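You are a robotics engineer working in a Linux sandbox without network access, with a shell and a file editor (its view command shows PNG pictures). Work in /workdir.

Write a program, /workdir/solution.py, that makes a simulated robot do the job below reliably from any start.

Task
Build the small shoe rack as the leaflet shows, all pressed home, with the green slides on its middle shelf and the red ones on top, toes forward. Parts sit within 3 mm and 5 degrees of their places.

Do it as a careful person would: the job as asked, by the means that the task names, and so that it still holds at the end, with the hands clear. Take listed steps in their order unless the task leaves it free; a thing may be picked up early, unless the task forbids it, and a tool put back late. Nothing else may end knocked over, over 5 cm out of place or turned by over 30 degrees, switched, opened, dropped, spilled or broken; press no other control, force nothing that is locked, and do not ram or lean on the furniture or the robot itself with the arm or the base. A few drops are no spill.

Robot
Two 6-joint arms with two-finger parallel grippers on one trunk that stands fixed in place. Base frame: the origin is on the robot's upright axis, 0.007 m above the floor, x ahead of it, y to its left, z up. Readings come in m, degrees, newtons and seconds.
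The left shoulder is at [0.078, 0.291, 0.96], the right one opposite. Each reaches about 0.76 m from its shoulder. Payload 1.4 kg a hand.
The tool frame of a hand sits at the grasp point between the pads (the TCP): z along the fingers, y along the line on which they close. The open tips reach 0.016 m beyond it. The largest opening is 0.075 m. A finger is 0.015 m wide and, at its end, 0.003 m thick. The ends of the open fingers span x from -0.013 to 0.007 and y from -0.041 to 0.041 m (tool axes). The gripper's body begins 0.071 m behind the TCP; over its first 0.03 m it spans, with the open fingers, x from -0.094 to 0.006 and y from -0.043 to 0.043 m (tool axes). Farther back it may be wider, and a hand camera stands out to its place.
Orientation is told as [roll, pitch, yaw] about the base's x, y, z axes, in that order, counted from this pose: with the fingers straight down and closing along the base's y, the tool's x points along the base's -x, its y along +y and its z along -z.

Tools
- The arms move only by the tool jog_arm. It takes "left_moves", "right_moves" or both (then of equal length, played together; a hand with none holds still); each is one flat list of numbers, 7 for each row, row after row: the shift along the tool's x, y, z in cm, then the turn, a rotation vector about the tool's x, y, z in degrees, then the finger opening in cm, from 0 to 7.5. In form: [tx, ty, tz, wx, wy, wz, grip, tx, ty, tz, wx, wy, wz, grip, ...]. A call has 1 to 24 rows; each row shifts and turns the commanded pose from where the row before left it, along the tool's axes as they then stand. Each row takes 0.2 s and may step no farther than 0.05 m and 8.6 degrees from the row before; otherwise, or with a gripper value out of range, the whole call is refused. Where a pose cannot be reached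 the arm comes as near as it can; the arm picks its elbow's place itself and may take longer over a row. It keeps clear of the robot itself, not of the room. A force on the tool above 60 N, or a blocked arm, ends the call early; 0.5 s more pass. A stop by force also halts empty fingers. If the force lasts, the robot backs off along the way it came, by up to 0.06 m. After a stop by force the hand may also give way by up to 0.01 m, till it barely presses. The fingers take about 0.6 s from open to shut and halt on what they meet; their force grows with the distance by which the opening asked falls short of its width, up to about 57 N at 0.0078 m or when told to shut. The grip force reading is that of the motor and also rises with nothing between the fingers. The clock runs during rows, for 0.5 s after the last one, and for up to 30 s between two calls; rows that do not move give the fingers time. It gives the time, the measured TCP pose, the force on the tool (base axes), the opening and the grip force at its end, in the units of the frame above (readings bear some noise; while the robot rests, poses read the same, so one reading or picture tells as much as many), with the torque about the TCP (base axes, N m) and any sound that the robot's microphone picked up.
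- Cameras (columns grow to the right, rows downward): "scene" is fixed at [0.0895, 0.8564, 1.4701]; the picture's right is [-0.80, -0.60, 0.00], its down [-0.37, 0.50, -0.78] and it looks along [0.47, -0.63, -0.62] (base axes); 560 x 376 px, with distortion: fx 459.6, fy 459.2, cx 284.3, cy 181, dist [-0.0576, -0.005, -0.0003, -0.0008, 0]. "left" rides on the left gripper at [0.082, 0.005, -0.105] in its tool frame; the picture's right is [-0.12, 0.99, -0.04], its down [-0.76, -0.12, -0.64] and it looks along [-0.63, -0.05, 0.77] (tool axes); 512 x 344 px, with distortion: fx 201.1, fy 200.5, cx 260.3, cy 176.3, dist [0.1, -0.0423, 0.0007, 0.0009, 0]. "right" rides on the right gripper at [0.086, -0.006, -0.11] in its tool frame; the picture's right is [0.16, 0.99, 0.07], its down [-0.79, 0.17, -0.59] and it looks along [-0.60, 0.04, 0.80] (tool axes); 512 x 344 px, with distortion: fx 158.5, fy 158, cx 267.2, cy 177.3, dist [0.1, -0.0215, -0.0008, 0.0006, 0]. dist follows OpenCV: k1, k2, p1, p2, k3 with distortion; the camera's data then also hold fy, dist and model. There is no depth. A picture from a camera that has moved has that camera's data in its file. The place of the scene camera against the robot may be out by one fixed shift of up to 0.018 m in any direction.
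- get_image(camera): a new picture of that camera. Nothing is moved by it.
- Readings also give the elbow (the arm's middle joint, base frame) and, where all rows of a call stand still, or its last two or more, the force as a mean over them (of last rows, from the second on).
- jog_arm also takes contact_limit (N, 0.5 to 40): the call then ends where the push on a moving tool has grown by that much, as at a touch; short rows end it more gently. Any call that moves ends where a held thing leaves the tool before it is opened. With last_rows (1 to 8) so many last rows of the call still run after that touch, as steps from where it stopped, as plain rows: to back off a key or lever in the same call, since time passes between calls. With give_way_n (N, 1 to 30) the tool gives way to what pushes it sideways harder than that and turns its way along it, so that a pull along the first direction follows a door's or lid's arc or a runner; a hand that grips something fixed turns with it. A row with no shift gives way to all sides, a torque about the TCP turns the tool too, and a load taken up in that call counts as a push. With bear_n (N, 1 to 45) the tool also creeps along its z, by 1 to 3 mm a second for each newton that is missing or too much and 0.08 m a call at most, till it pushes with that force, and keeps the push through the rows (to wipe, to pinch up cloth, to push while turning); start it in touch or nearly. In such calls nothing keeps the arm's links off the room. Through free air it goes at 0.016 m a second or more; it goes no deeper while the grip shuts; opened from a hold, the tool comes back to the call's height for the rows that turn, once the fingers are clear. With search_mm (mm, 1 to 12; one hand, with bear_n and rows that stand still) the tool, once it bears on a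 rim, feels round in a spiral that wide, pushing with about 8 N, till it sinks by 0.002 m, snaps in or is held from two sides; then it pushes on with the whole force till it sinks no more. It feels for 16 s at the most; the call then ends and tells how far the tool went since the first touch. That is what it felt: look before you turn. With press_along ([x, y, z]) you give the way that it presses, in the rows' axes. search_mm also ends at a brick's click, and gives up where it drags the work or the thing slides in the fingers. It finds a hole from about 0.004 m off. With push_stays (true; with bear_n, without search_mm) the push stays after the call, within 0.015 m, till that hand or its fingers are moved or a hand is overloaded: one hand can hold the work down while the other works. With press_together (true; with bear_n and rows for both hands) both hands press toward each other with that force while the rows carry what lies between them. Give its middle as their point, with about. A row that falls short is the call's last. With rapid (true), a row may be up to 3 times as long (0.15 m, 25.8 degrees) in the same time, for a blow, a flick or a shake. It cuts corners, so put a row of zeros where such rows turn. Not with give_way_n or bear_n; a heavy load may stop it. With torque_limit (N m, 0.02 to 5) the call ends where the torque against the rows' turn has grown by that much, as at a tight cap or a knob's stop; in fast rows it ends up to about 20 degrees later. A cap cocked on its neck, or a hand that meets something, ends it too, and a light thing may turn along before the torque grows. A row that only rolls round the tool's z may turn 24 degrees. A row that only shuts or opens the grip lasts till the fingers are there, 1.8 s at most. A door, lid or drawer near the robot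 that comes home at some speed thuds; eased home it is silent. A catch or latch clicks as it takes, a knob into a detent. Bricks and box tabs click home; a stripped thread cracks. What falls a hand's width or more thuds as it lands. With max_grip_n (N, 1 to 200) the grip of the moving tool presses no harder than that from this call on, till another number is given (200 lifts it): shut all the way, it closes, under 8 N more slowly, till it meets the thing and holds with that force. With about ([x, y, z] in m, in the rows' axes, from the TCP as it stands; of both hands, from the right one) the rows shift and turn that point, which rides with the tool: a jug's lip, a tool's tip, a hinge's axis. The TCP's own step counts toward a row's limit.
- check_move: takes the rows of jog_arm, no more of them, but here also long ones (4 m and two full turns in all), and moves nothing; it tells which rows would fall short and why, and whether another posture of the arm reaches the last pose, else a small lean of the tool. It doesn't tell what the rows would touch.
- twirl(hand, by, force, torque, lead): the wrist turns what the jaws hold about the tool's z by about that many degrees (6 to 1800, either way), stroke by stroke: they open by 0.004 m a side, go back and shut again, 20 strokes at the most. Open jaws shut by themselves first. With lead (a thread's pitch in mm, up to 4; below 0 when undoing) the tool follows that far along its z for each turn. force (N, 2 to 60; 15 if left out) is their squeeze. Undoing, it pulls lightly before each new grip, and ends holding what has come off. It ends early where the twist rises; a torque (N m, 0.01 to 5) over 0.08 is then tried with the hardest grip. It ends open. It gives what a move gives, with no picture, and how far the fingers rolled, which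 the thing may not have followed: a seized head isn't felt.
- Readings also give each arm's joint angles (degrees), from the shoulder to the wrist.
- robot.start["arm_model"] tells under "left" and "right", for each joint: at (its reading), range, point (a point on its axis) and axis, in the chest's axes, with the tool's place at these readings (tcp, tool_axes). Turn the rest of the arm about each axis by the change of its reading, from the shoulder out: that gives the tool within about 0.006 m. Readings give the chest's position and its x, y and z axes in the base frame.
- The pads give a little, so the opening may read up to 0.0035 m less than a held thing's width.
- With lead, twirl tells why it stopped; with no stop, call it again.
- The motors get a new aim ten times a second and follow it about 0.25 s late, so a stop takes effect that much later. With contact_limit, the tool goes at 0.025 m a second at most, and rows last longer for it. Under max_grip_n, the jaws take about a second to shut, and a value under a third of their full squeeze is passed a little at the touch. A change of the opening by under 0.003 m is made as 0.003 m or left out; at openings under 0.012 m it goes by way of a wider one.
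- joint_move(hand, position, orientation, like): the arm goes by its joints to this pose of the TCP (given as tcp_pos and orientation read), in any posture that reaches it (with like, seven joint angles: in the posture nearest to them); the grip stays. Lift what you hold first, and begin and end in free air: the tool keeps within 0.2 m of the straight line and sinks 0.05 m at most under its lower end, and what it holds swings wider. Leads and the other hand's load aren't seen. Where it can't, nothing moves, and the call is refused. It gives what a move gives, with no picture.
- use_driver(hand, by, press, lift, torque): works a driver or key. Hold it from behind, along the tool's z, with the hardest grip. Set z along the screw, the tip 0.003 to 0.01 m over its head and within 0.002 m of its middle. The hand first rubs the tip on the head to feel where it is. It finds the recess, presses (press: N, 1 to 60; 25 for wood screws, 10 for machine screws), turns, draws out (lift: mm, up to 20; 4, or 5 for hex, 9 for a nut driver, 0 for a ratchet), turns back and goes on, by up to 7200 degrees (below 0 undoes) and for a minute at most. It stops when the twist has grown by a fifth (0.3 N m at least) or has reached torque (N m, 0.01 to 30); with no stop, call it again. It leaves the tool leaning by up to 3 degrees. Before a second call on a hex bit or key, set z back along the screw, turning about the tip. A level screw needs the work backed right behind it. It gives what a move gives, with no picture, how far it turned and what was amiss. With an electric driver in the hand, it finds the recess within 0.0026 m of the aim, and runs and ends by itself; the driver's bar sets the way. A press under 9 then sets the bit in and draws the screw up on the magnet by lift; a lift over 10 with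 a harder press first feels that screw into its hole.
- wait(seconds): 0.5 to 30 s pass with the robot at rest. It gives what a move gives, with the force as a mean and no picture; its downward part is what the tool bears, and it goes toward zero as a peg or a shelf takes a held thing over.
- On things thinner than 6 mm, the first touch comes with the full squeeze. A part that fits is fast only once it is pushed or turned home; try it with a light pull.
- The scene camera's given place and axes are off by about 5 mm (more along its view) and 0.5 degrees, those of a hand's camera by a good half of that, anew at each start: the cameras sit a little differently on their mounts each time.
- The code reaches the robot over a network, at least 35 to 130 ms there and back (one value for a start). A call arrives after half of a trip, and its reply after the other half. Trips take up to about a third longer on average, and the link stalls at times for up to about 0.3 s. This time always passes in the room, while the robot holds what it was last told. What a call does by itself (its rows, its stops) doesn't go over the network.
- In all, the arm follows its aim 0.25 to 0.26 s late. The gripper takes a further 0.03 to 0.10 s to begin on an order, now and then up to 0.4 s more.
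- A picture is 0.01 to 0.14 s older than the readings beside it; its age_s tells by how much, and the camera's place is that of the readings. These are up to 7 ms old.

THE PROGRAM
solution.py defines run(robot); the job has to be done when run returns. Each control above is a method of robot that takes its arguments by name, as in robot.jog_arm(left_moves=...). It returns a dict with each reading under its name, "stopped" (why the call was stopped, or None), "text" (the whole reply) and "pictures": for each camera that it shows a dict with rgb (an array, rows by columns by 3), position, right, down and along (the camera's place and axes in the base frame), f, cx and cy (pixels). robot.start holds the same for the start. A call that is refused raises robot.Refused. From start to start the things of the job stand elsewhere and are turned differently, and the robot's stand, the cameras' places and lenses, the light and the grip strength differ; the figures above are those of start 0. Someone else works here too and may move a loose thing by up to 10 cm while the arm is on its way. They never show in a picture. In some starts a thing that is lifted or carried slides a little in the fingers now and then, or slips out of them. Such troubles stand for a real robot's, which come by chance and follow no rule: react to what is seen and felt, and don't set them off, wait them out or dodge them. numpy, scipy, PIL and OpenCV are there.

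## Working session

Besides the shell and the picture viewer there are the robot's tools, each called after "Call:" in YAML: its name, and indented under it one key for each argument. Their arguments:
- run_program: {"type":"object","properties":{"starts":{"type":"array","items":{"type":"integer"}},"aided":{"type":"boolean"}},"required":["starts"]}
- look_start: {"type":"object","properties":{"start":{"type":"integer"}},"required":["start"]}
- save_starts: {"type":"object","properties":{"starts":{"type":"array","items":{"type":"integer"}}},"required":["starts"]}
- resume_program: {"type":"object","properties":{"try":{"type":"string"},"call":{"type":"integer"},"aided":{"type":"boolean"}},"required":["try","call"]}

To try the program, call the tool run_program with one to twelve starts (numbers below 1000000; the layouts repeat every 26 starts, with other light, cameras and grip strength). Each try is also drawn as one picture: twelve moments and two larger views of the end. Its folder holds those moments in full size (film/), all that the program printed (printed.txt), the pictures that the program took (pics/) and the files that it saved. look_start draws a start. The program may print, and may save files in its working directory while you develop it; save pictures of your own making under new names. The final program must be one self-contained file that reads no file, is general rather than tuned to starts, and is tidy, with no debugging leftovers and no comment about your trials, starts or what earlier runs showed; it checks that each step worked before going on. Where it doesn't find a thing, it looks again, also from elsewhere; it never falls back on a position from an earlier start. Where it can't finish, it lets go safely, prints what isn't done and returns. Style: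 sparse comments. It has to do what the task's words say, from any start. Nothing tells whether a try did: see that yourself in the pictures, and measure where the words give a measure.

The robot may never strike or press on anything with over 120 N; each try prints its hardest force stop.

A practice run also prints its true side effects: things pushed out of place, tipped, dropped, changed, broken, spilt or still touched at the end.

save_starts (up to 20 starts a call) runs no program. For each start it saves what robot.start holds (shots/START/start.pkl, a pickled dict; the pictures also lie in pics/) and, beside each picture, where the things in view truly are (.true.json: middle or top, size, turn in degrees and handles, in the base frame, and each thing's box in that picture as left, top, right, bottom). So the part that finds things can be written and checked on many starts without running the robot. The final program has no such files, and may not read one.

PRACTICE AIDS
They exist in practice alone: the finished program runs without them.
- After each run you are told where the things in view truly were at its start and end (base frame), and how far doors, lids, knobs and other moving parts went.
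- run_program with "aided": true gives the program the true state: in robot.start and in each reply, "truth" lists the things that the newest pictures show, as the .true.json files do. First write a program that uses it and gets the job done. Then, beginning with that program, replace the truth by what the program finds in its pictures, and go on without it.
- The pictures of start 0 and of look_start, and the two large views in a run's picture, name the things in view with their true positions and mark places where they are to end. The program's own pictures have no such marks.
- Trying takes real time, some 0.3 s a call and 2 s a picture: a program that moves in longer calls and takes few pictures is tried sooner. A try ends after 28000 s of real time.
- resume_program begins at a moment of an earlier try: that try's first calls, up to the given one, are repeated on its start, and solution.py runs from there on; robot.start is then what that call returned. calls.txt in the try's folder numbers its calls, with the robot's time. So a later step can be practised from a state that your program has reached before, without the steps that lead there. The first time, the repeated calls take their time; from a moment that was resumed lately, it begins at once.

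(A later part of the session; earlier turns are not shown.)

```bash
cd /workdir && cat src/world.py
```

```text
# ---------------------------------------------------------------- where everything is

ROBOT_BOX = np.array([[-0.25, -0.425, 0.795], [0.165, 0.425, 0.865]])


def spread(mm, deg):
    """Standard deviations of a pose, from millimetres and degrees."""
    return np.r_[np.ones(3) * mm / 1000, np.radians(np.ones(3) * deg)]


class Thing:
    """Its parent is None (the room), a hand or another thing. T is None while its place is unknown."""

    def __init__(self, name, shape, colour=None):
        self.name, self.shape, self.colour = name, shape, colour
        self.parent, self.T, self.fit, self.done, self.girth = None, None, None, False, 0.0

    def placed(self):
        return self.T is not None and (not isinstance(self.parent, Thing) or self.parent.placed())

    def root(self):
        """The thing that this one moves with."""
        return self.parent.root() if isinstance(self.parent, Thing) and self.shape is not SLIDE else self


class World:
    """A Kalman filter over the things' poses and size, the work's height and the errors of arms and cameras."""

    PLAY = np.array([0.12, 0.1, 0.12, 0.25, 0.3, 0.4, 0.0003, 0.0003, 0.0003])

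    def __init__(self, start):
        self.rng = np.random.default_rng(0)
        self.x, self.P, self.at = np.zeros(0), np.zeros((0, 0)), {}
        self.shelves = [Thing("shelf", SHELF, "pale") for _ in range(3)]
        self.slides = [Thing(f"{c} slide", SLIDE, c) for c in ("green", "green", "red", "red")]
        self.tubes = [Thing("tube", TUBE) for _ in BLOCK_HOLES]
        self.block = Thing("tube block", BLOCK, "wood")
        self.things = self.shelves + [self.block] + self.slides + self.tubes
        self.add("size", [1.0], [0.05])
        self.add("floor", [0.75], [0.015])
        self.add("scene", 0, spread(11, 0.7))
        self.q, self.width, self.lens, self.mount = {}, {}, {}, {}
        for hand in SIDE:
            self.add((hand, "joints"), 0, [1.0, 1.0, 1.2, 2.2, 2.2, 3.0])
            self.add((hand, "sag"), [1.0, 1.0, 0.0], [1.0, 1.5, 4.0])
            self.add((hand, "base"), 0, [0.002] * 3)
            self.add((hand, "tool"), 0, spread(2, 1))
            self.add((hand, "mount"), 0, spread(2.5, 0.35))
            self.add((hand, "play"), 0, self.PLAY)
            self.lens[hand] = View(hand, start["pictures"][hand])
            self.mount[hand] = inv(read_pose(start, hand)) @ self.lens[hand].T
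        self.lens["scene"] = View("scene", start["pictures"]["scene"])
        for thing in self.things:
            self.add(thing, 0, np.zeros(6))
        for tube, hole in zip(self.tubes, BLOCK_HOLES):
            self.put(tube, self.block, shift(*hole), spread([0.6, 0.6, 0.4], 0.5))
        self.fences, self.ground = [(np.eye(4), ROBOT_BOX)], None
        self.read(start)

    # -- the filter

    def add(self, key, mean, sigma):
        self.at[key] = slice(len(self.x), len(self.x) + len(sigma))
        self.x, self.P = np.pad(self.x, (0, len(sigma))), np.pad(self.P, (0, len(sigma)))
        self.renew(key, sigma)
        self.x[self.at[key]] = mean

    def renew(self, key, sigma, kept=0.0):
        at, kept = self.at[key], kept * np.ones(len(sigma))
        self.x[at] *= kept
        self.P[at] *= kept[:, None]
        self.P[:, at] *= kept
        self.P[at, at] += np.diag(np.square(sigma) * (1 - kept ** 2))

    def get(self, key, X=None):
        return (self.x if X is None else X)[..., self.at[key]]

    def linear(self, value, x):
        values = value(x + 1e-6 * np.eye(len(x) + 1, len(x), -1))
        return values[0], (values[1:] - values[0]).T / 1e-6

    def doubt(self, value):
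        H = self.linear(value, self.x)[1]
        return H @ self.P @ H.T

    def fuse(self, value, info, pull=0.0):
        """Takes in a measurement of value(x), given as its information matrix and vector."""
        x = self.x
        for _ in range(2):
            seen, H = self.linear(value, x)
            PH = self.P @ H.T
            gain = PH @ inv(np.eye(len(H)) + info @ H @ PH)
            x = self.x + gain @ (pull - info @ (seen + H @ (self.x - x)))
        P = self.P - gain @ info @ PH.T
        self.x, self.P = x, (P + P.T) / 2

    def assume(self, residual, sigma):
        self.fuse(residual, np.diag(1 / np.square(sigma)))

    def read(self, reply):
        for hand in SIDE:
            q = inverse(hand, read_pose(reply, hand))[0]
            moved = np.abs(q - self.q.get(hand, q))
            backlash = (np.minimum(moved, 0.1) / self.PLAY[:6]) ** 2 / 2
            self.renew((hand, "play"), self.PLAY, np.exp(-np.r_[moved / 3 + backlash, [moved.max() / 20] * 3]))
            self.q[hand], self.width[hand] = q, reply[hand + "_width"]

    # -- poses, for the estimate or for a stack X of states

    @property
    def size(self):
        return self.get("size")[0]

    @property
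    def floor(self):
        return self.get("floor")[0]

    def hand(self, hand, X=None, q=None):
        q = self.q[hand] if q is None else q
        T, joints, axes = forward(hand, q)
        weight_at = (T[..., None, :3, 3] + 2 * joints[..., 4:5, :]) / 3
        levers = -np.cross(axes, weight_at - joints)[..., 1:4, 2]
        play = self.get((hand, "play"), X)
        q = q + self.get((hand, "joints"), X) + play[..., :6] + (self.get((hand, "sag"), X) * levers) @ np.eye(3, 6, 1)
        base = pose(np.eye(3), self.get((hand, "base"), X) + play[..., 6:])
        return base @ forward(hand, q)[0] @ twist(self.get((hand, "tool"), X))

    def joints_for(self, hand, goal):
        """Joint readings at which the hand truly has this pose, and the room that they leave."""
        q, room = inverse(hand, goal)
        for _ in range(2):
            q, room = inverse(hand, goal @ inv(self.hand(hand, q=q)) @ forward(hand, q)[0])
        return q, room

    def camera(self, camera, X=None, q=None):
        if camera == "scene":
            return self.lens[camera].T @ twist(self.get(camera, X))
        return self.hand(camera, X, q) @ self.on_hand(camera, X)

    def on_hand(self, hand, X=None):
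        return self.mount[hand] @ twist(self.get((hand, "mount"), X))

    def place(self, thing, X=None):
        if thing is None:
            return np.eye(4)
        if thing in SIDE:
            return self.hand(thing, X)
        return self.within(thing.parent, thing.T @ twist(self.get(thing, X)), X)

    def within(self, parent, T, X=None):
        """Pose in the room of a pose in a parent; in a thing it is given at the nominal size."""
        return self.place(parent, X) @ (scaled(T, self.get("size", X)) if isinstance(parent, Thing) else T)

    def relative(self, thing, parent, X=None):
        T = inv(self.place(parent, X)) @ self.place(thing, X)
        return scaled(T, 1 / self.get("size", X)) if isinstance(parent, Thing) else T

    def put(self, thing, parent, T, sigma):
        thing.parent, thing.T = parent, T
        self.renew(thing, sigma)

    def attach(self, thing, parent):
        T, at = self.relative(thing, parent), self.at[thing]
        F = np.eye(len(self.x))
        F[at] = self.linear(lambda X: untwist(inv(T) @ self.relative(thing, parent, X)), self.x)[1]
        self.x[at], self.P = 0, F @ self.P @ F.T
        thing.parent, thing.T = parent, T

    def loosen(self, thing, sigma, frame=None):
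        """The thing may have moved by so much, in the axes of frame and about its origin."""
        A = np.eye(4) if frame is None else inv(self.place(thing)) @ frame
        G = np.kron(np.eye(2), A[:3, :3])
        G[:3, 3:] = np.cross(A[:3, 3], A[:3, :3].T).T
        thing.T = thing.T @ twist(self.get(thing))
        self.x[self.at[thing]] = 0
        self.P[self.at[thing], self.at[thing]] += G * np.square(sigma) @ G.T

    def stir(self, thing, mm, deg):
        """The thing may have slid: any way in a hand, else along what it lies on."""
        if thing.parent in SIDE:
            self.loosen(thing, spread([mm, mm / 3, mm], [deg, 1.5 * deg, deg]), self.hand(thing.parent))
        else:
            self.loosen(thing, spread([mm, mm, mm / 10], [deg / 6, deg / 6, deg]), shift(*self.place(thing)[:3, 3]))

    def rest(self, thing, lying, level):
        """The thing lies on the work as in this pose: level on the mat, or perhaps partly off it."""
        def residual(X):
            T = self.place(thing, X)
            return np.c_[T[:, 2, 3:] - self.get("floor", X) - lying[2, 3] * self.get("size", X), T[:, :2, :3] @ lying[2, :3]]
        self.assume(residual, (spread(0.4, 0.2) if level else spread(2.5, 1.2))[2:5])

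    def vagueness(self, thing):
        """How far off a thing's place beside the first shelf may be."""
        return np.sqrt(np.trace(self.doubt(lambda X: self.relative(thing, self.shelves[0], X)[:, :3, 3])) / 3 + 1e-12)

    def known(self):
        return [thing for thing in self.things if thing.placed()]

    def snapshot(self, thing):
        return thing.parent, thing.T, self.x.copy(), self.P.copy()

    def restore(self, thing, snapshot):
        thing.parent, thing.T, self.x, self.P = *snapshot[:2], snapshot[2].copy(), snapshot[3].copy()

    def fallen(self):
        return [tube for tube in self.tubes if tube.parent is None]

    def held(self, hand):
        return next((thing for thing in self.known() if thing.parent == hand), None)

    # -- what stands in the way

    def mark_out(self):
        """Notes where the work surely bears, and fences off what lies behind and beside the things."""
        self.ground = np.vstack([apply(self.place(thing), box_corners(*thing.shape.boxes[0])[::2] * self.size / 2)[:, :2]
                                 for thing in self.known() if thing.parent is None])
        frame = self.place(self.shelves[0]) @ self.facing(self.shelves[0])
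        points = np.vstack([apply(inv(frame) @ self.place(thing), thing.shape.points * self.size) for thing in self.known()])
        right, back = points.max(0)[:2] + [0.12, 0.03]
        self.fences += [(frame, np.array([[-2, back, -1], [2, 2, 0.25]])), (frame, np.array([[right, -2, -1], [2, 2, 2]])),
                        (frame, np.array([[-2, back + 0.12, -1], [2, 2, 2]]))]

    def ground_spots(self, n):
        """Up to n spots where the work surely bears."""
        hull, spots = cv2.convexHull(np.float32(self.ground)), self.rng.uniform(self.ground.min(0), self.ground.max(0), (n, 2))
        return np.array([[*spot, self.floor] for spot in spots if cv2.pointPolygonTest(hull, tuple(spot), False) > 0])

    def facing(self, shelf):
        """The turn that makes a shelf's y point away from the robot."""
        return pose(rz(0 if self.place(shelf)[0, 1] > 0 else 180))

    def boxes(self, skip=(), solid=True):
        """Frames and corners of the fences' and things' boxes. If solid, a fitted shelf fills the room under it."""
        pairs = list(self.fences)
        for thing in self.known():
            if thing not in skip:
                under = STOREY * (solid and thing.shape is SHELF and isinstance(thing.parent, Thing))
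                pairs += zip(itertools.repeat(self.place(thing)), (thing.shape.boxes - [under * UP, 0 * UP]) * self.size)
        return inv(np.array([T for T, _ in pairs])), np.array([box for _, box in pairs])

    def top(self, P):
        """The height of the shelf, block or work under each point."""
        heights = np.full(P.shape[:-1], self.floor)
        for thing in filter(Thing.placed, self.shelves + [self.block]):
            corner = thing.shape.points.max(0) * self.size
            local = apply(inv(self.place(thing)), P)
            over = (np.abs(local[..., :2]) < corner[:2]).all(-1) & (local[..., 2] > corner[2])
            heights = np.maximum(heights, over * (P[..., 2] - local[..., 2] + corner[2]))
        return heights

    def balls(self, hand, q=None, width=None):
        """Centres and radii of the balls of a hand and its arm."""
        q = self.q[hand] if q is None else q
        own = hand_balls(self.width[hand] if width is None else width, self.mount[hand][:3, 3])
        centres, radii = link_balls(*forward(hand, q)[1:])
        return np.concatenate([apply(self.hand(hand, q=q), own[:, :3]), centres], -2), np.r_[own[:, 3], radii]

    def screens(self, camera, skip=()):
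        """The boxes and balls that can hide something from a camera."""
        frames, boxes = (a[len(self.fences):] for a in self.boxes(skip, False))
        balls = [self.balls(hand) for hand in SIDE if hand != camera]
        return (frames, boxes + [[-0.002, -0.002, 0], [0.002, 0.002, 0]],
                np.vstack([c for c, _ in balls]), np.concatenate([r for _, r in balls]) + 0.007)

    def obstacles(self, hand, skip=()):
        return (*self.boxes(skip), self.floor), self.balls(OTHER[hand])

    # -- looking

    def view(self, camera, picture):
        view = View(camera, picture)
        if camera != "scene":
            self.mask_hand(view)
        return view

    def mask_hand(self, view):
        view.cover([apply(inv(self.on_hand(view.camera)), piece) for piece in hand_pieces(self.width[view.camera])])

    def take(self, fit, seen, prior):
        self.fuse(seen, inv(fit.spread) - inv(prior), np.linalg.solve(fit.spread, fit.shift))

    def see_fingers(self, view):
        hand, edges = view.camera, finger_edges(self.width[view.camera])
        T = inv(self.on_hand(hand))

        def seen(X):
            return untwist(inv(self.on_hand(hand, X) @ T))

        prior = self.doubt(seen)
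        fit = Fit(view, -view.soft.max(2), T, prior, lambda _: edges, np.zeros(6))
        if fit.share > 0.6:
            self.take(fit, seen, prior)

    def match(self, view, thing):
        """The best fit of a thing near where it should be; None if too little of it can be seen."""
        def in_camera(X=None):
            return scaled(inv(self.camera(view.camera, X)) @ self.place(thing, X), 1 / self.get("size", X))

        def visible_edges(at):
            shown, whole = [], 0
            for n, (part, A, screens) in enumerate(parts):
                edges = part.shape.edges(inv(at @ A)[:3, 3], squash)
                edges = np.c_[apply(A, edges[:, :3]), edges[:, 3:9] @ np.kron(np.eye(2), A[:3, :3].T), edges[:, 9], [n] * len(edges)]
                whole += len(edges)
                edges = edges[view.shows(apply(at, edges[:, :3]))[1]]
                shown.append(edges[~hidden(camera[:3, 3], apply(camera, apply(at, edges[:, :3]) * self.size), *screens)])
            edges = np.vstack(shown)
            edges = edges[(edge_frame(view, at, edges)[2] * edges[:, 6:9]).sum(1) * shape.inset > 0.55]
            return edges if len(edges) > min(0.3 * whole, 70 * len(parts) ** 0.6) else edges[:0]

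        shape, T, camera = thing.shape, in_camera(), self.camera(view.camera)
        squash = self.width[thing.parent] / thing.girth if thing.parent in SIDE and shape is SLIDE else 1.0
        parts = [(part, self.relative(part, thing), self.screens(view.camera, [part]))
                 for part in self.things if part is thing or part.parent is thing is self.block]
        edges = visible_edges(T)
        if not len(edges):
            return None
        image = view.tinted(None if shape is BLOCK else thing.colour)

        def seen(X):
            return untwist(inv(T) @ in_camera(X))

        prior = self.doubt(seen) + np.diag(spread(0.01, 0.005) ** 2)
        J = np.c_[edges[:, 6:9], np.cross(edges[:, :3], edges[:, 6:9])]
        blur = np.sqrt(((J @ prior) * J).sum(1).mean()) / shape.inset
        starts = likely_shifts(view, image, T, prior, blur, edges, shape.inset, self.rng)
        fits = [Fit(view, image, T, prior, visible_edges, start, thing.colour in VIVID) for start in starts]
        for fit in fits:
            for met in (fit.met[fit.edges[:, 10] == n] for n in range(len(parts)) if fit.count):
                fit.share = min(fit.share, 0.25 + (met.sum() + 8) / (len(met) + 8))
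        fit = max(fits, key=lambda fit: fit.count * fit.share)
        bare = thing.parent is None and not any(other.parent is thing for other in self.things)
        if shape is SHELF and bare and 0.55 < fit.share < 0.9:
            # The slots repeat, so a fit that is off by one of them meets many edges, too.
            rivals = [Fit(view, image, fit.pose @ shift(*way * step), prior, visible_edges, np.zeros(6))
                      for step in np.diag(SLOT_PITCH) for way in (1, -1)]
            fit.share *= not any(rival.share > fit.share + 0.05 and rival.count > 0.7 * fit.count for rival in rivals)
        fit.seen, fit.prior, fit.blur = seen, prior, blur
        return fit

    def locate(self, view, thing):
        """True if the thing was seen about where expected, False if not, None if that place can't be seen."""
        fit = self.match(view, thing)
        if fit is None:
            return None
        if fit.share < (0.8 if fit.blur > 2 else 0.6) or fit.surprise > 6 or colour_share(view, thing, fit) < 0.5:
            return False
        self.take(fit, fit.seen, fit.prior)
        thing.fit = fit
        return True

    def see_foot(self, views, tube):
        """Moves a held tube along its axis to where its even colour ends in the pictures; tells whether that was far."""
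        T, shifts, score = self.place(tube), np.arange(-0.03, 0.03, 0.001), 0
        way = UP * np.sign(TUBE_LENGTH / 2 - (inv(T) @ self.hand(tube.parent))[2, 3])
        for view in views:
            camera = self.camera(view.camera)
            edges = TUBE.edges(apply(inv(T), camera[:3, 3]) / self.size)
            P = apply(T, edges[np.argsort(edges[:, 6:9] @ way)[-5:], :3] * self.size + shifts[:, None, None] * way)
            uv, shown = view.shows(apply(inv(camera), P))
            shown = shown.all(1) & ~hidden(camera[:3, 3], P.mean(1), *self.screens(view.camera, [tube]))
            colour = sample(view.tinted(None), uv).mean(1)
            change = np.tanh(length(colour[4:] - colour[:-4]) / 50)
            before = np.r_[np.ones(5), np.maximum.accumulate(change)[:-5]]
            score = score + (change - 2 * np.maximum(before - 0.15, 0)) * (np.convolve(~shown, np.ones(11), "same") == 0)[2:-2]
        slip = shifts[2 + np.argmax(score - 0.3 * np.tanh(np.abs(shifts[2:-2]) / 0.006))]
        if abs(slip) > 0.0025:
            tube.T = tube.T @ shift(*slip * way)
        return abs(slip) > 0.0025

    def candidates(self, view, thing, lying, count=4):
        """Poses, turned from `lying` about the upright, at which the thing's outline shows in a plan view."""
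        edges = thing.shape.edges(apply(inv(lying), 9 * UP))
        top = apply(lying, edges[:, :3] * self.size)[:, 2].mean()
        cell, corner = 0.003, np.array([0.1, -0.75])
        ground = np.dstack([*(np.mgrid[:260, :510] * cell + corner[:, None, None]), np.full((260, 510), top)])
        uv, ok = view.shows(apply(inv(self.camera(view.camera)), ground))
        ok = np.float32(ok)
        plan = sample(view.tinted(thing.colour or "pale"), uv) * ok
        plan = np.tanh((plan - cv2.GaussianBlur(plan, (0, 0), 4) / (cv2.GaussianBlur(ok, (0, 0), 4) + 1e-6)) / 25) * ok
        yaws = np.arange(0, 360, 15) if thing.shape is SLIDE else np.arange(0, 180, 4)
        scores = []
        for yaw in yaws:
            R, stencil = (rz(yaw) @ lying[:3, :3])[:2], np.zeros((131, 131), np.float32)
            for way in (-1, 1):
                at = np.int32(np.round((edges[:, :3] + way * thing.shape.inset * edges[:, 6:9]) @ R.T * self.size / cell))
                np.add.at(stencil, tuple(np.clip(at.T + 65, 0, 130)), -way / len(edges))
            scores.append(cv2.filter2D(plan, -1, stencil, borderType=cv2.BORDER_CONSTANT))
        best, turn, found = np.max(scores, 0), np.argmax(scores, 0), []
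        for _ in range(count):
            i, j = np.unravel_index(best.argmax(), best.shape)
            found.append(pose(rz(yaws[turn[i, j]]), [*ground[i, j, :2], 0]) @ lying)
            cv2.circle(best, (int(j), int(i)), 14, -9, -1)
        return found

    def search(self, view, thing, ways):
        """Looks for a thing all over a picture. A way is how it may lie: its turn and height over the work."""
        before, best = self.snapshot(thing), None
        slide, was = thing.shape is SLIDE, yaw_of(self.place(thing)) if thing.placed() else 0
        for lying in ways:
            metric = shift(z=self.floor) @ scaled(lying, self.size)
            for T, turn in itertools.product(self.candidates(view, thing, metric), (0, 180)):
                if not slide and not -90 <= wrap(yaw_of(T) + turn - was) < 90:
                    continue
                self.put(thing, None, pose(rz(turn) @ T[:3, :3], T[:3, 3]), spread([30 if thing is self.block else 9, 9, 9], 9 if slide else 3))
                if self.ground is None or not slide:
                    self.rest(thing, lying, self.ground is None and thing.shape is not SHELF)
                fit = None if self.overlaps(thing) else self.match(view, thing)
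                if fit and fit.share > 0.8 and colour_share(view, thing, fit) > 0.7:
                    self.loosen(thing, spread([100, 100, 0], [0, 0, 45]), shift(*T[:3, 3]))
                    self.take(fit, fit.seen, fit.prior)
                    merit = fit.count * fit.share ** 4
                    if not self.overlaps(thing) and (best is None or merit > best[0]):
                        best, thing.fit = (merit, self.snapshot(thing)), fit
                self.restore(thing, before)
        if best:
            self.restore(thing, best[1])
        return bool(best)

    def overlaps(self, thing):
        core = apply(self.place(thing), (thing.shape.points + thing.shape.middle) / 2 * self.size)
        frames, boxes = self.boxes([other for other in self.things if thing in (other, other.parent, other.root())], False)
        inside = apply(frames, core)
        return ((inside > boxes[:, :1]) & (inside < boxes[:, 1:])).all(2).any(0).mean() > 0.15


def colour_of(view, thing, fit):
    """Red over green and blue over green, as logarithms, just inside the edges."""
    uv = view.project(apply(fit.pose, fit.edges[:, :3] - thing.shape.inset * fit.edges[:, 6:9]))[0]
    logs = np.log(sample(view.soft, uv) + 5)
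    return logs[:, ::2] - logs[:, 1:2]


def colour_share(view, thing, fit):
    red, blue = colour_of(view, thing, fit).T
    test = {"green": (red < -0.2) & (blue < -0.15), "red": red > 0.5, "wood": (red - blue > 0.1) | (fit.edges[:, 10] > 0)}
    return np.mean(test.get(thing.colour, True))


def hidden(eye, P, frames, boxes, centres, radii):
    """Whether boxes or balls lie between eye (one, or one for each point) and the points P."""
    eye = np.atleast_2d(eye)
    a = apply(frames, eye)
    step = apply(frames, P) - a + 1e-12
    t0, t1 = (boxes[:, :1] - a) / step, (boxes[:, 1:] - a) / step
    near, far = np.minimum(t0, t1).max(2), np.maximum(t0, t1).min(2)
    ray, to_ball = P - eye, centres[:, None] - eye
    t = np.clip((to_ball * ray).sum(2) / (ray * ray).sum(1), 0, 1)
    return ((near < far) & (near < 1) & (far > 0)).any(0) | (length(to_ball - t[..., None] * ray) < radii[:, None]).any(0)


def box_distance(P, box):
    d = np.abs(P - box.mean(0)) - (box[1] - box[0]) / 2
    return length(np.maximum(d, 0)) + np.minimum(d.max(-1), 0)


def clearance(P, radii, frames, boxes, floor):
    """Least distance of each set of balls (P, radii) from boxes and from the work's top, up to about 0.05 m."""
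    flat = np.float32(P.reshape(-1, 3))
    room = np.minimum(flat[:, 2] - floor, 0.1)
    for T, box in zip(np.float32(frames), np.float32(boxes)):
        local = T[:3, :3] @ flat.T + T[:3, 3:]
        near = np.flatnonzero(((local > box[0, :, None] - 0.1) & (local < box[1, :, None] + 0.1)).all(0))
        room[near] = np.minimum(room[near], box_distance(local[:, near].T, box))
    return (room.reshape(P.shape[:-1]) - radii).min(-1)


def self_distance(P, radii, upper_arm):
    """Least distance of each set of balls from the arms' bases and from an upper arm."""
    start, way = upper_arm[..., :1, :], upper_arm[..., -1:, :] - upper_arm[..., :1, :]
    t = np.clip(((P - start) * way).sum(-1) / (way * way).sum(-1), 0, 1)
    from_base = np.maximum(np.abs(P) - arm_base("left"), [-1, -1, 0])
    return (np.minimum(length(P - start - t[..., None] * way) - 0.042, length(from_base) - 0.067) - radii).min(-1)


def ball_distance(P, radii, centres, other_radii):
    P, centres = np.float32(P), np.float32(centres)
    square = (P * P).sum(-1)[..., None] - 2 * P @ centres.T + (centres * centres).sum(1)
    return ((np.sqrt(np.abs(square)) - np.float32(other_radii)).min(-1) - radii).min(-1)
```

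```bash
cd /workdir && cat src/plan.py src/arms.py
```

```text
# ---------------------------------------------------------------- choosing grips and places

NEVER, NARROW, BATCH = 1000.0, 0.005, 5000
SAME = {TUBE: np.array([flip @ pose(rz(a)) for flip in (np.eye(4), pose(rx(180), TUBE_LENGTH * UP)) for a in range(0, 360, 15)]),
        SHELF: pose(rz([0, 180])), SLIDE: np.eye(4)[None]}
# How far to the side the fingers may come down: a slide's soft, round strap makes way for them.
NUDGES = {TUBE: np.zeros(1), SHELF: np.zeros(1), SLIDE: np.array([0, -0.003, 0.003, -0.006, 0.006])}


class Grip:
    """A hand's pose in a thing, the opening to come with, the width that it holds, and its drawback."""

    def __init__(self, T, opening, width, cost):
        self.T, self.opening, self.width, self.cost = T, opening, width, cost


def grips_for(shape, s):
    if shape is TUBE:
        return [Grip(pose(tool_axes(0, tilt), (TUBE_LENGTH * s - 0.016) * UP) @ shift(z=-short), 0.04, 2 * TUBE_RADIUS * s,
                     cost + (tilt < 0)) for tilt in range(-90, 91, 6) for short, cost in ((0, 0), (0.008, 3.2), (0.011, 14))]
    if shape is SLIDE:
        strap = [Grip(pose(tool_axes(heading, tilt), np.array([0.017 + way * back, 0, 0.024]) * s), OPEN, SLIDE_WIDTH * s,
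                      abs(tilt - 15) / 40 + 60 * back)
                 for heading, way in ((0, -1), (180, 1)) for tilt in (-20, 0, 15, 25, *range(33, 75, 4)) for back in (0, 0.012)]
        aslant = [Grip(pose(rx(lean) @ tool_axes(heading, tilt), (x * s, 0, 0.029)), OPEN, SLIDE_WIDTH * s, 6 + abs(lean) / 3)
                  for heading, x in ((0, 0.011), (180, 0.023)) for tilt in (0, 15, 30, 38, 46) for lean in (-16, -8, 8, 16)]
        heel = [Grip(pose(tool_axes(0, tilt), (x * s, 0, 0.005)) @ shift(*-FINGERTIP), OPEN, 0.047 * s, 12)
                for x in (-0.02, -0.036) for tilt in range(20, 50, 5)]
        return strap + aslant + heel
    rim = [Grip(pose(tool_axes(heading, tilt), (0, RIM_AT * s, 0)), 0.026, 0.0134 * s, abs(tilt - 15) / 40)
           for heading in (0, 180) for tilt in range(-18, 55, 3)]
    edge = [Grip(pose(tool_axes(heading, 90) @ rz(roll), np.array([x, 0.002 - SHELF_HALF[1], -SKIRT / 2]) * s), 0.04, SKIRT * s,
                 1 + abs(heading - 90) / 60 + 15 * abs(x))
            for heading in range(45, 136, 15) for roll in (-90, 90) for x in (-0.05, 0, 0.05)]
    rib = [Grip(pose(tool_axes(heading, tilt), (SLOT_PITCH[0] / 2 * s, heading / 90 * (tilt - 21) * 0.00018, -0.009)) @ shift(-0.0015, 0, -0.016),
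                0.03, 0.008 * s, 12 + abs(tilt - 21) / 40) for heading in (-90, 90) for tilt in range(0, 55, 3)]
    return rim + edge + rib


def way_off(T):
    """The way that a hand leaves a grip: up, or backwards if one finger is much lower than the other."""
    return np.where(np.abs(T[..., 2, 1:2]) < 0.4, UP, -T[..., :3, 2])


def backed(T, distance):
    return pose(T[..., :3, :3], T[..., :3, 3] + np.asarray(distance)[..., None] * way_off(T))


class Planner:
    def __init__(self, world):
        self.world = world
        self.whim = 0.0  # chance's part in a choice, so that what has failed isn't tried for ever

    def grips(self, thing, hand):
        """The grips at which the hand's body stays off the thing itself."""
        s = self.world.size
        body = hand_balls(OPEN, self.world.mount[hand][:3, 3])[FINGER_BALLS:]
        grips = grips_for(thing.shape, s)
        centres = apply(np.array([grip.T for grip in grips]), body[:, :3])
        room = np.min([box_distance(centres, box * s) for box in thing.shape.boxes], 0) - body[:, 3]
        return [grip for grip, free in zip(grips, room.min(1)) if free > 0.006]

    def rate(self, hand, poses, opening, skip=(), bearing_on=None, margin=1.0):
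        """Cost of each hand pose, by the room for the joints and round the arm, there and on the way in."""
        world, flat = self.world, poses.reshape(-1, 4, 4)
        if len(flat) > BATCH:
            batches = np.array_split(flat, 1 + len(flat) // BATCH)
            return np.concatenate([self.rate(hand, batch, opening, skip, bearing_on, margin) for batch in batches]).reshape(poses.shape[:-2])
        cost, live = np.zeros(len(flat)), np.flatnonzero(inverse(hand, flat)[1] > -20)
        boxes = world.boxes(skip)
        for distance in (0, 0.04):
            if not len(live):
                break
            q, room = world.joints_for(hand, backed(flat[live], distance))
            if bearing_on is not None and not distance:
                give = yielding(hand, q, apply(flat[live], bearing_on[None])[:, 0])
                cost[live] += 3 * length(give[:, 3:])
                room = np.minimum(room, 10 + joint_room(q + 45 * give))
            live, q, room = (a[room > 4 * margin] for a in (live, q, room))
            centres, radii = world.balls(hand, q, opening)
            radii[:FINGER_BALLS] -= 0.006
            own = self_distance(centres[:, HAND_BALLS], radii[HAND_BALLS], centres[:, UPPER_ARM_BALLS])
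            clear = np.minimum(clearance(centres, radii, *boxes, world.floor), own)
            cost[live] += 8 / np.minimum(room, 30) + 0.012 / np.clip(clear, 0.001, 0.025) + (q[:, 0] / 70) ** 4
            live = live[clear > 0.006 * margin]
        result = np.full(len(flat), NEVER)
        result[live] = cost[live]
        return result.reshape(poses.shape[:-2])

    def rate_grips(self, hand, thing, places, grips, pressing=False, margin=1.0):
        """Costs by place, grip and way round."""
        turns = scaled(SAME[thing.shape], self.world.size)
        poses = places[..., None, None, :, :] @ turns @ np.array([grip.T for grip in grips])[:, None]
        bearing_on = np.zeros(3) if pressing and thing.shape is TUBE else None
        cost = self.rate(hand, poses, max(grip.width for grip in grips) + NARROW, [thing], bearing_on, margin)
        askew = 25 * poses[..., 2, 1] ** 2 * (thing.shape is TUBE)
        return cost + askew + np.array([grip.cost / 2 for grip in grips])[:, None]

    def turned(self, thing, grip, way):
        return Grip(scaled(SAME[thing.shape][way], self.world.size) @ grip.T, grip.opening, grip.width, grip.cost)

    def pick(self, things, goal):
        """The hand, thing and grip that get to the goal with the least trouble."""
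        options = []
        grips = {hand: self.grips(things[0], hand) for hand in SIDE}
        ahead = {hand: self.rate_grips(hand, things[0], goal, grips[hand], True).min(1) for hand in SIDE}
        if things[0].shape is SLIDE:
            ahead = self.relay(things[0], goal)[0]
        if things[0].shape is SHELF:
            edge = {hand: min(cost for cost, grip in zip(ahead[hand], grips[hand]) if abs(grip.T[2, 1]) > 0.7) for hand in SIDE}
            ahead = {hand: np.minimum(ahead[hand], [4 + edge[OTHER[hand]] + 6 * grip.cost for grip in grips[hand]]) for hand in SIDE}
        for hand, (rank, thing) in itertools.product(SIDE, enumerate(thing for thing in things if thing.placed())):
            nudges = NUDGES[thing.shape]
            cost = self.rate_grips(hand, thing, self.world.place(thing) @ shift(y=nudges), grips[hand])
            cost = (cost + 1500 * np.abs(nudges)[:, None, None]).min(0) + np.minimum(ahead[hand], 30)[:, None]
            cost += self.whim * self.world.rng.normal(3, 1, cost.shape)
            g, way = np.unravel_index(cost.argmin(), cost.shape)
            options.append((cost.min() + 0.6 * (rank // 2), hand, thing, self.turned(thing, grips[hand][g], way)))
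        best = min(options, key=lambda option: option[0], default=[NEVER])
        if best[0] >= NEVER:
            raise Trouble(f"no hand can take the {things[0].name}")
        return best[1:]

    def present_grip(self, hand):
        thing = self.world.held(hand)
        return Grip(inv(self.world.relative(thing, hand)), thing.girth + 0.012, thing.girth, 0)

    def delivery(self, hand, goal):
        """The way round in which the hand can bring what it holds to the goal, or None."""
        thing = self.world.held(hand)
        cost = self.rate_grips(hand, thing, goal, [self.present_grip(hand)], True, 0.4)[0]
        return SAME[thing.shape][cost.argmin()] if cost.min() < NEVER else None

    def push_options(self, hand, thing, point):
        """Ways for a hand's shut fingers to bear down on a point: cost, pose in the thing, spot of the hand, its arm's balls."""
        world, options = self.world, []
        ways = [(FINGERTIP, range(0, 88 if thing.shape is SHELF else 43, 3))]
        ways += [(np.array([FINGER_FRONT, 0, z]), [90]) for z in (-0.04, -0.025, -0.01) if thing.shape is TUBE]
        for spot, tilts in ways:
            poses = pose(tool_axes(*combinations(range(-120, 121, 3), tilts)), point) @ shift(*-spot)
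            cost = self.rate(hand, shift(z=0.006) @ poses, 0, bearing_on=spot)
            options += [(c, T, spot) for c, T in zip(cost, poses) if c < NEVER]
        return [(cost, inv(world.place(thing)) @ T, spot, world.balls(hand, world.joints_for(hand, T)[0], 0))
                for cost, T, spot in sorted(options, key=lambda option: option[0])[:60]]

    def pushes(self, thing, points):
        """For each of one or two points (the left one first) a hand, its pose in the thing and the spot that bears."""
        choices = []
        for hands in itertools.combinations(SIDE, len(points)):
            options = [[(hand, *option) for option in self.push_options(hand, thing, point)] for hand, point in zip(hands, points)]
            choices += itertools.product(*options)
        for choice in sorted(choices, key=lambda choice: sum(option[1] for option in choice)):
            if len(choice) == 1 or ball_distance(*choice[0][4], *choice[1][4]) > 0.04:
                return [(hand, T, spot) for hand, _, T, spot, _ in choice]
        raise Trouble(f"no hand can press the {thing.name}")

    def entry(self, hand, thing, grip):
        """The widest opening at which the fingers keep off the things around, and the hand's pose in the thing for it."""
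        world, options = self.world, []
        for nudge, opening in itertools.product(NUDGES[thing.shape], np.linspace(grip.opening, grip.width + NARROW, 6)):
            T = shift(y=nudge) @ grip.T
            centres, radii = world.balls(hand, world.joints_for(hand, world.place(thing) @ T)[0], opening)
            clear = clearance(centres[:FINGER_BALLS], radii[:FINGER_BALLS], *world.boxes([thing]), 0)
            options.append((min(clear, 0.002) - abs(nudge) / 2, opening, T))
        return max(options, key=lambda option: option[0])[1:]

    def onward(self, hand, thing, goal, count):
        """The best grips for the goal, also if they come out a little off, and their costs. The last resort is one to hand back from."""
        grips, goals = self.grips(thing, hand), goal @ shift(*0.005 * np.array([[0, 1, -1, 0, 0], [0, 0, 0, 1, -1]]))
        costs = self.rate_grips(hand, thing, goals, grips, True).min(-1)
        costs = np.where(costs[0] < NEVER, np.minimum(costs, costs[0] + 8).mean(0), [50 + grip.cost for grip in grips])
        best = np.argsort(costs)[:count]
        return [grips[g] for g in best], costs[best]

    def free(self, thing, places, margin, skip=()):
        points = apply(places, thing.shape.points * self.world.size)
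        return clearance(points, 0, *self.world.boxes([thing, *skip]), 0) > margin

    def offers(self, hand):
        """Places in free air where the hand can hold out what it has: a shelf level, a tube roughly so."""
        world, thing, held = self.world, self.world.held(hand), self.present_grip(hand)
        *spot, heading, tilt = world.rng.uniform([0.22, -0.4, 0.14, -180, 0], [0.6, 0.4, 0.42, 180, 75], (60000, 5)).T
        turns = rz(heading) if thing.shape is SHELF else tool_axes(heading, tilt) @ held.T[:3, :3].T
        places = shift(z=world.floor) @ shift(*spot) @ pose(turns)
        fit = (inverse(hand, places @ held.T)[1] > 10) & (apply(places, box_corners(*thing.shape.boxes[0]))[..., 0].min(1) > 0.15)
        places = places[fit & ((np.abs(places[:, 2, 2]) < 0.7) | (thing.shape is SHELF))]
        return places[self.free(thing, places, 0.03)][:500 if thing.shape is SHELF else 150]

    def meeting(self, giver, goal):
        """Where one hand holds a thing out, and the grip with which the other takes it."""
        world, taker = self.world, OTHER[giver]
        thing, held, places = world.held(giver), self.present_grip(giver), self.offers(giver)
        grips, ahead = self.onward(taker, thing, goal, 70 if thing.shape is SHELF else 14)
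        poses = scaled(SAME[thing.shape], world.size) @ np.array([grip.T for grip in grips])[:, None]
        balls = {hand: hand_balls(0.04, world.mount[hand][:3, 3]) for hand in SIDE}
        apart = ball_distance(apply(poses, balls[taker][:, :3]), balls[taker][:, 3], apply(held.T, balls[giver][:, :3]), balls[giver][:, 3])
        cost = self.rate_grips(taker, thing, places, grips) + ahead[:, None] + NEVER * (apart < 0.015) + 0.2 / np.clip(apart, 0.015, 0.06)
        cost += (self.rate(giver, places @ held.T, held.opening, [thing]) + ~self.free(thing, places, 0.05))[:, None, None]
        for k, g, way in zip(*np.unravel_index(np.argsort(cost, None)[:(cost < NEVER).sum()], cost.shape)):
            theirs = world.balls(giver, world.joints_for(giver, backed(places[k] @ held.T, [0, 0.04]))[0], 0.04)
            ours = world.balls(taker, world.joints_for(taker, backed(places[k] @ poses[g, way], [0, 0.05]))[0], 0.04)
            if ball_distance(*ours, theirs[0].reshape(-1, 3), np.tile(theirs[1], 2)).min() > min(0.03, 0.8 * apart[g, way]):
                return places[k], self.turned(thing, grips[g], way)
        raise Trouble("the hands can't meet")

    def stations(self, thing):
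        """Free places to put a thing down: on the work, on the block or on a shelf."""
        world, n = self.world, 1500
        spots = list(world.ground_spots(n))
        for support in world.shelves[1:] + [world.block]:
            covered = any(tube.done and tube.parent is support for tube in world.tubes)
            if thing.shape is SLIDE and support.placed() and not covered:
                top = support.shape.boxes[0, 1] * world.size
                spots += list(apply(world.place(support), top * world.rng.uniform([-0.7, -0.4, 1], [0.7, 0.4, 1], (n // 15, 3))))
        places = pose(rz(world.rng.uniform(0, 360, len(spots))), spots) @ scaled(lying(thing), world.size)
        return places[self.free(thing, shift(z=0.01) @ places, 0.008)]

    def relay(self, thing, goal):
        """Costs of getting to the goal, by way of places to grip anew: for each hand's grips, and for those places."""
        places, direct, here = self.stations(thing), {}, {}
        for hand in SIDE:
            grips = self.grips(thing, hand)
            direct[hand] = self.rate_grips(hand, thing, goal, grips, True).min(-1)
            here[hand] = self.rate_grips(hand, thing, places, grips).min(-1)
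        ahead = direct
        for _ in range(3):
            onward = 2 + np.min([(here[hand] + ahead[hand]).min(1) for hand in SIDE], 0)
            ahead = {hand: np.minimum(direct[hand], (here[hand] + onward[:, None]).min(0, initial=NEVER)) for hand in SIDE}
        return ahead, places, onward

    def station(self, hand, goal=None):
        """Where to put down what the hand holds; with a goal, on the way there. What can't be laid flat is set on one end."""
        thing, held = self.world.held(hand), self.present_grip(hand)
        places, onward = (self.stations(thing), 0) if goal is None else self.relay(thing, goal)[1:]
        for tip in [np.eye(3)] + [turn(way * deg) for deg in (20, 45) for turn in (ry, rx) for way in (1, -1)]:
            lift = -apply(lying(thing) @ pose(tip), thing.shape.points)[:, 2].min() * self.world.size
            tipped = shift(z=lift) @ places @ pose(tip)
            cost = onward + self.rate(hand, tipped @ held.T, held.opening, [thing])
            if (cost < NEVER).any():
                return tipped[cost.argmin()]
        raise Trouble(f"no place to put the {thing.name} down")


# ---------------------------------------------------------------- moving the arms

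OPEN = 0.075


class Trouble(Exception):
    """A step didn't go as it should."""


class Arms:
    """Moves the soft, sticky arms so that the hands truly get where they should."""

    STICKING = np.array([0.1, 0.3, 0.15, 0.6, 0.45, 0.4])
    SCATTER = np.array([0.1, 0.15, 0.25, 0.25, 0.2, 0.2])

    def __init__(self, robot, world):
        self.robot, self.world = robot, world
        self.aim = dict(world.q)
        self.opening = {hand: min(world.width[hand], OPEN) for hand in SIDE}
        self.droop = {hand: np.zeros(6) for hand in SIDE}
        self.force = {hand: np.zeros(3) for hand in SIDE}
        self.snaps, self.stopped, self.reply, self.adrift = 0, None, robot.start, set(SIDE)

    def note(self, reply):
        self.reply = reply
        self.world.read(reply)
        self.force = {hand: np.array(reply[hand + "_contact_force"]) for hand in SIDE}
        self.snaps += sum(line.count("snap") for line in reply["text"].split("\n") if "heard" in line)
        self.stopped = reply["stopped"] or ("out of reach" if "out of reach" in reply["text"] else None)

    def anchor(self, hand):
        """Makes the commanded pose, from which the rows count and which a stop changes, that of the aim."""
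        T = forward(hand, self.aim[hand])[0]
        turn = Rotation.from_matrix(T[:3, :3] @ DOWN_TOOL).as_euler("xyz", degrees=True)
        with contextlib.suppress(self.robot.Refused):
            self.note(self.robot.joint_move(hand=hand, position=T[:3, 3].tolist(), orientation=turn.tolist(),
                                            like=list(self.reply[hand + "_joint angles"])))
            if not self.stopped:
                self.adrift.remove(hand)

    def send(self, paths, pressing=False, **options):
        """Runs the hands' aims through lists of joint angles, a row for each, and lets the arms come to rest."""
        for hand in self.adrift & set(paths):
            self.anchor(hand)
        longest = max(len(path) for path in paths.values()) + 2
        for first in range(0, longest, 24):
            moves, aims = {}, {}
            for hand, path in paths.items():
                q = np.asarray(path)[np.minimum(np.arange(first, min(first + 24, longest)), len(path) - 1)]
                T = forward(hand, np.vstack([self.aim[hand], q]))[0]
                steps = untwist(inv(T[:-1]) @ T[1:])
                rows = np.c_[100 * steps[:, :3], np.degrees(steps[:, 3:]), np.full(len(q), 100 * self.opening[hand])]
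                moves[hand + "_moves"], aims[hand] = rows.ravel().tolist(), q[-1]
            try:
                reply = self.robot.jog_arm(**moves, **options)
            except self.robot.Refused as refusal:
                raise Trouble(f"a move was refused: {refusal}")
            self.aim.update(aims)
            self.note(reply)
            if self.stopped:
                self.adrift = set(SIDE)
                self.aim.update({hand: self.world.q[hand] for hand in paths})
                if pressing:
                    return
                raise Trouble(f"a move ended early: {self.stopped}")

    def paced(self, hand, path, stride):
        """Rows along a path of joint angles, at most stride apart, easing in and out."""
        path = np.vstack([self.aim[hand], path])
        path = np.vstack([np.linspace(a, b, 2 + int(np.abs(b - a).max()))[1:] for a, b in zip(path, path[1:])])
        path = np.vstack([self.aim[hand], path])
        T = forward(hand, path)[0]
        far, turn = gap(T[:-1], T[1:])
        run = np.r_[0, np.cumsum(np.maximum(far / stride, turn / min(8.2, 250 * stride)) + 1e-9)]
        n = int(np.ceil(run[-1] + (1 if run[-1] > 2 else 0)))
        pace = np.r_[0.5, np.ones(n - 2), 0.5] if n > 3 else np.ones(n)
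        at = np.cumsum(pace) / pace.sum() * run[-1]
        return np.stack([np.interp(at, run, joint) for joint in path.T], 1)

    def lead(self, hand, change):
        """How far the aims must lie beyond the joints to move them by this change."""
        return self.droop[hand] + self.STICKING * np.clip(change / 0.1, -1, 1)

    def learn(self, hand, change):
        miss = self.aim[hand] - self.world.q[hand] - self.lead(hand, change)
        self.droop[hand] += np.clip(miss, -0.8, 0.8) * 0.5 * (np.abs(change) > 0.3)

    def relax(self, hand):
        """Takes the pull off the joints, so that they stay put."""
        self.send({hand: self.paced(hand, [self.world.q[hand] + self.droop[hand]], 0.02)})

    def grip(self, hand, opening, force=200):
        self.opening[hand] = opening
        self.send({hand: [self.aim[hand]]}, max_grip_n=force)

    def joints(self, hand, goal):
        q, room = self.world.joints_for(hand, goal)
        if np.min(room) < 0:
            raise Trouble("a pose is out of reach")
        return q

    def glide(self, hand, goal, stride=0.015):
        """A straight move."""
        here, q = self.world.hand(hand), self.world.q[hand]
        path = self.joints(hand, blend(here, goal, np.linspace(0, 1, 2 + int(gap(here, goal)[0] / 0.01))[1:]))
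        leads = self.lead(hand, np.diff(np.vstack([q, path]), axis=0))
        self.send({hand: self.paced(hand, np.vstack([q + leads[0], path + leads]), stride)})

    def approach(self, hand, goal, back, again=False):
        """Draws back and comes to the goal with each joint running one way, so that the last miss can be taken off."""
        q, off = self.joints(hand, np.array([goal, shift(*back) @ goal]))
        if again:
            aim, way, reached = self.approached
            aim = aim + (q - reached) - 0.4 * np.clip(q - reached, -self.SCATTER, self.SCATTER)
        else:
            way = np.where(q > off, 1, -1)
            aim = q + self.lead(hand, way)
        swing = np.maximum(2 * self.STICKING + 2 * self.SCATTER - np.abs(q - off), 0)
        self.send({hand: self.paced(hand, [self.world.q[hand] + off - q, aim + off - q - way * swing, aim + off - q, aim], 0.004)})
        self.approached = aim, way, self.world.q[hand]
        self.learn(hand, way)

    def sink(self, hand, depth):
        """Goes on straight down after an approach."""
        here = self.world.hand(hand)
        change = self.joints(hand, shift(z=-depth) @ here) - self.world.q[hand]
        self.send({hand: self.paced(hand, [self.aim[hand] + change], 0.003)})

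    def press(self, points, most):
        """Hands bear straight down on their points, harder and harder, till something snaps or an aim leads a joint by most."""
        rest = {hand: self.world.q[hand] for hand in points}
        trim = {hand: np.zeros(6) for hand in points}
        for force in (8, 16, 23, 29, 34, 39, 44):
            paths, spent = {}, []
            for hand, q in rest.items():
                lead = trim[hand] + force * 0.7 ** (len(points) - 1) * yielding(hand, q, points[hand])
                share = min(most / np.abs(lead).max(), 1)
                paths[hand] = self.paced(hand, [np.clip(q + share * lead, JOINT_LOW, JOINT_HIGH)], 0.012)
                spent.append(share < 1)
            if self.snaps:
                break
            self.send(paths, pressing=True)
            sunk = max((forward(hand, q)[0] - forward(hand, self.world.q[hand])[0])[2, 3] for hand, q in rest.items())
            if all(spent) or self.stopped or sunk > 0.014 + 0.0006 * force:
                break
            for hand, q in rest.items():
                trim[hand][3:] += 0.7 * (q - self.world.q[hand])[3:]
        for pressing in (True, False):
            if pressing or self.stopped:
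                self.send({hand: self.paced(hand, [q], 0.025) for hand, q in rest.items()}, pressing)

    def room(self, hand, q, obstacles, width=None):
        """Clearance of the arm and what it holds, at each of a stack of joint angles."""
        world, held = self.world, self.world.held(hand)
        centres, radii = world.balls(hand, q, width)
        load = apply(world.hand(hand, q=q), apply(world.relative(held, hand), held.shape.points * world.size) if held else FINGER_GAP)
        centres, radii = np.concatenate([load, centres], -2), np.r_[np.zeros(load.shape[-2]), radii]
        own = self_distance(centres[..., HAND_BALLS, :], radii[HAND_BALLS], centres[..., UPPER_ARM_BALLS, :])
        return np.min([2 * own, clearance(centres, radii, *obstacles[0]), ball_distance(centres, radii, *obstacles[1]) - 0.015], 0)

    def standoff(self, hand, T, least, way=None):
        """The nearest pose, at least so far off T, that has free air round it."""
        world = self.world
        poses = shift(*(np.arange(0, 0.17, 0.01)[:, None] * (way_off(T) if way is None else way)).T) @ T
        q, room = world.joints_for(hand, poses)
        n = max(np.argmax(np.r_[room < 1, True]), 1)
        clear = self.room(hand, q[:n], world.obstacles(hand, [world.held(hand)]), max(self.opening[hand], world.width[hand]))
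        cut_off = np.minimum.accumulate(clear) < min(clear[0], 0) - 0.008
        return poses[np.argmax(np.minimum(clear, 0.02) + np.minimum(np.arange(n) - 100 * least, 0) - 0.5 * cut_off)]

    def back_off(self, hand, least, way=None):
        self.glide(hand, self.standoff(hand, self.world.hand(hand), least, way))

    def vias(self, hand, start, goal, scatter):
        """Postures strewn round the straight way, mostly above it."""
        rng, n = self.world.rng, int(400 * scatter)
        poses = forward(hand, start + rng.choice([0, 0, 0.3, 0.5, 0.7, 1, 1], (n, 1)) * (goal - start))[0]
        size = rng.uniform(0.1, scatter, (n, 1))
        poses[:, :3, 3] += size * rng.normal([-0.04, 0, 0.07], 0.06, (n, 3))
        outward = rz(bearing(hand, poses[:, :3, 3]))[..., 1] * rng.normal(-0.1, 0.2, (n, 1))
        poses[:, :3, :3] = rot(size * (outward + rng.normal(0, 0.3, (n, 1)) * UP)) @ poses[:, :3, :3]
        q, room = inverse(hand, poses)
        return q[room > 5]

    def route(self, hand, goal):
        """Corners of a path in joint angles that keeps clear of everything."""
        world, start = self.world, self.world.q[hand]
        obstacles = world.obstacles(hand, [world.held(hand)])
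        width = max(world.width[hand], self.opening[hand])
        A, B = forward(hand, np.array([start, goal]))[0]
        ends = self.room(hand, np.array([start, goal]), obstacles, width) - 0.003

        def shortfall(q):
            T = forward(hand, q)[0]
            needed = np.minimum(np.minimum(ends[0] + 0.25 * gap(T, A)[0], ends[1] + 0.25 * gap(T, B)[0]), 0.022)
            return needed - self.room(hand, q, obstacles, width)

        @functools.cache
        def blocked(a, b):
            return shortfall(np.linspace(a, b, 3 + int(np.abs(np.subtract(a, b)).max() / 2.5))).max()

        for scatter, allowed in ((1.6, 0), (4, 0), (4, 0.006), (1.6, 0.012), (4, 0.012)):
            vias = self.vias(hand, start, goal, scatter)
            nodes = np.vstack([start, goal, vias[shortfall(vias) < allowed][:int(60 * scatter)]])
            far = effort(nodes[:, None] - nodes) + 10 * (1 - np.eye(len(nodes)))
            nodes = [tuple(node) for node in nodes]
            for i, j in zip(*np.unravel_index(np.argsort(far[0][:, None] + far + far[1], None), far.shape)):
                if all(blocked(nodes[a], nodes[b]) <= allowed for a, b in ((0, i), (j, 1), (i, j))):
                    return [nodes[k] for k in dict.fromkeys([0, i, j, 1])]
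        raise Trouble("no clear way for the arm")

    def travel(self, hand, goal, check=None):
        """Goes by a clear way. With a check, it does so in legs and ends, telling False, where the check fails."""
        corners = np.array(self.route(hand, self.joints(hand, goal)))
        change = corners[-1] - corners[-2]
        corners[-1] += self.lead(hand, change)
        rows = self.paced(hand, corners[1:], 0.01)
        for leg in np.array_split(rows, 1 + len(rows) // 24 if check else 1):
            self.send({hand: self.paced(hand, leg, 0.035 if check else 0.045)})
            if check and not check():
                return False
        self.learn(hand, change)
        return True
```

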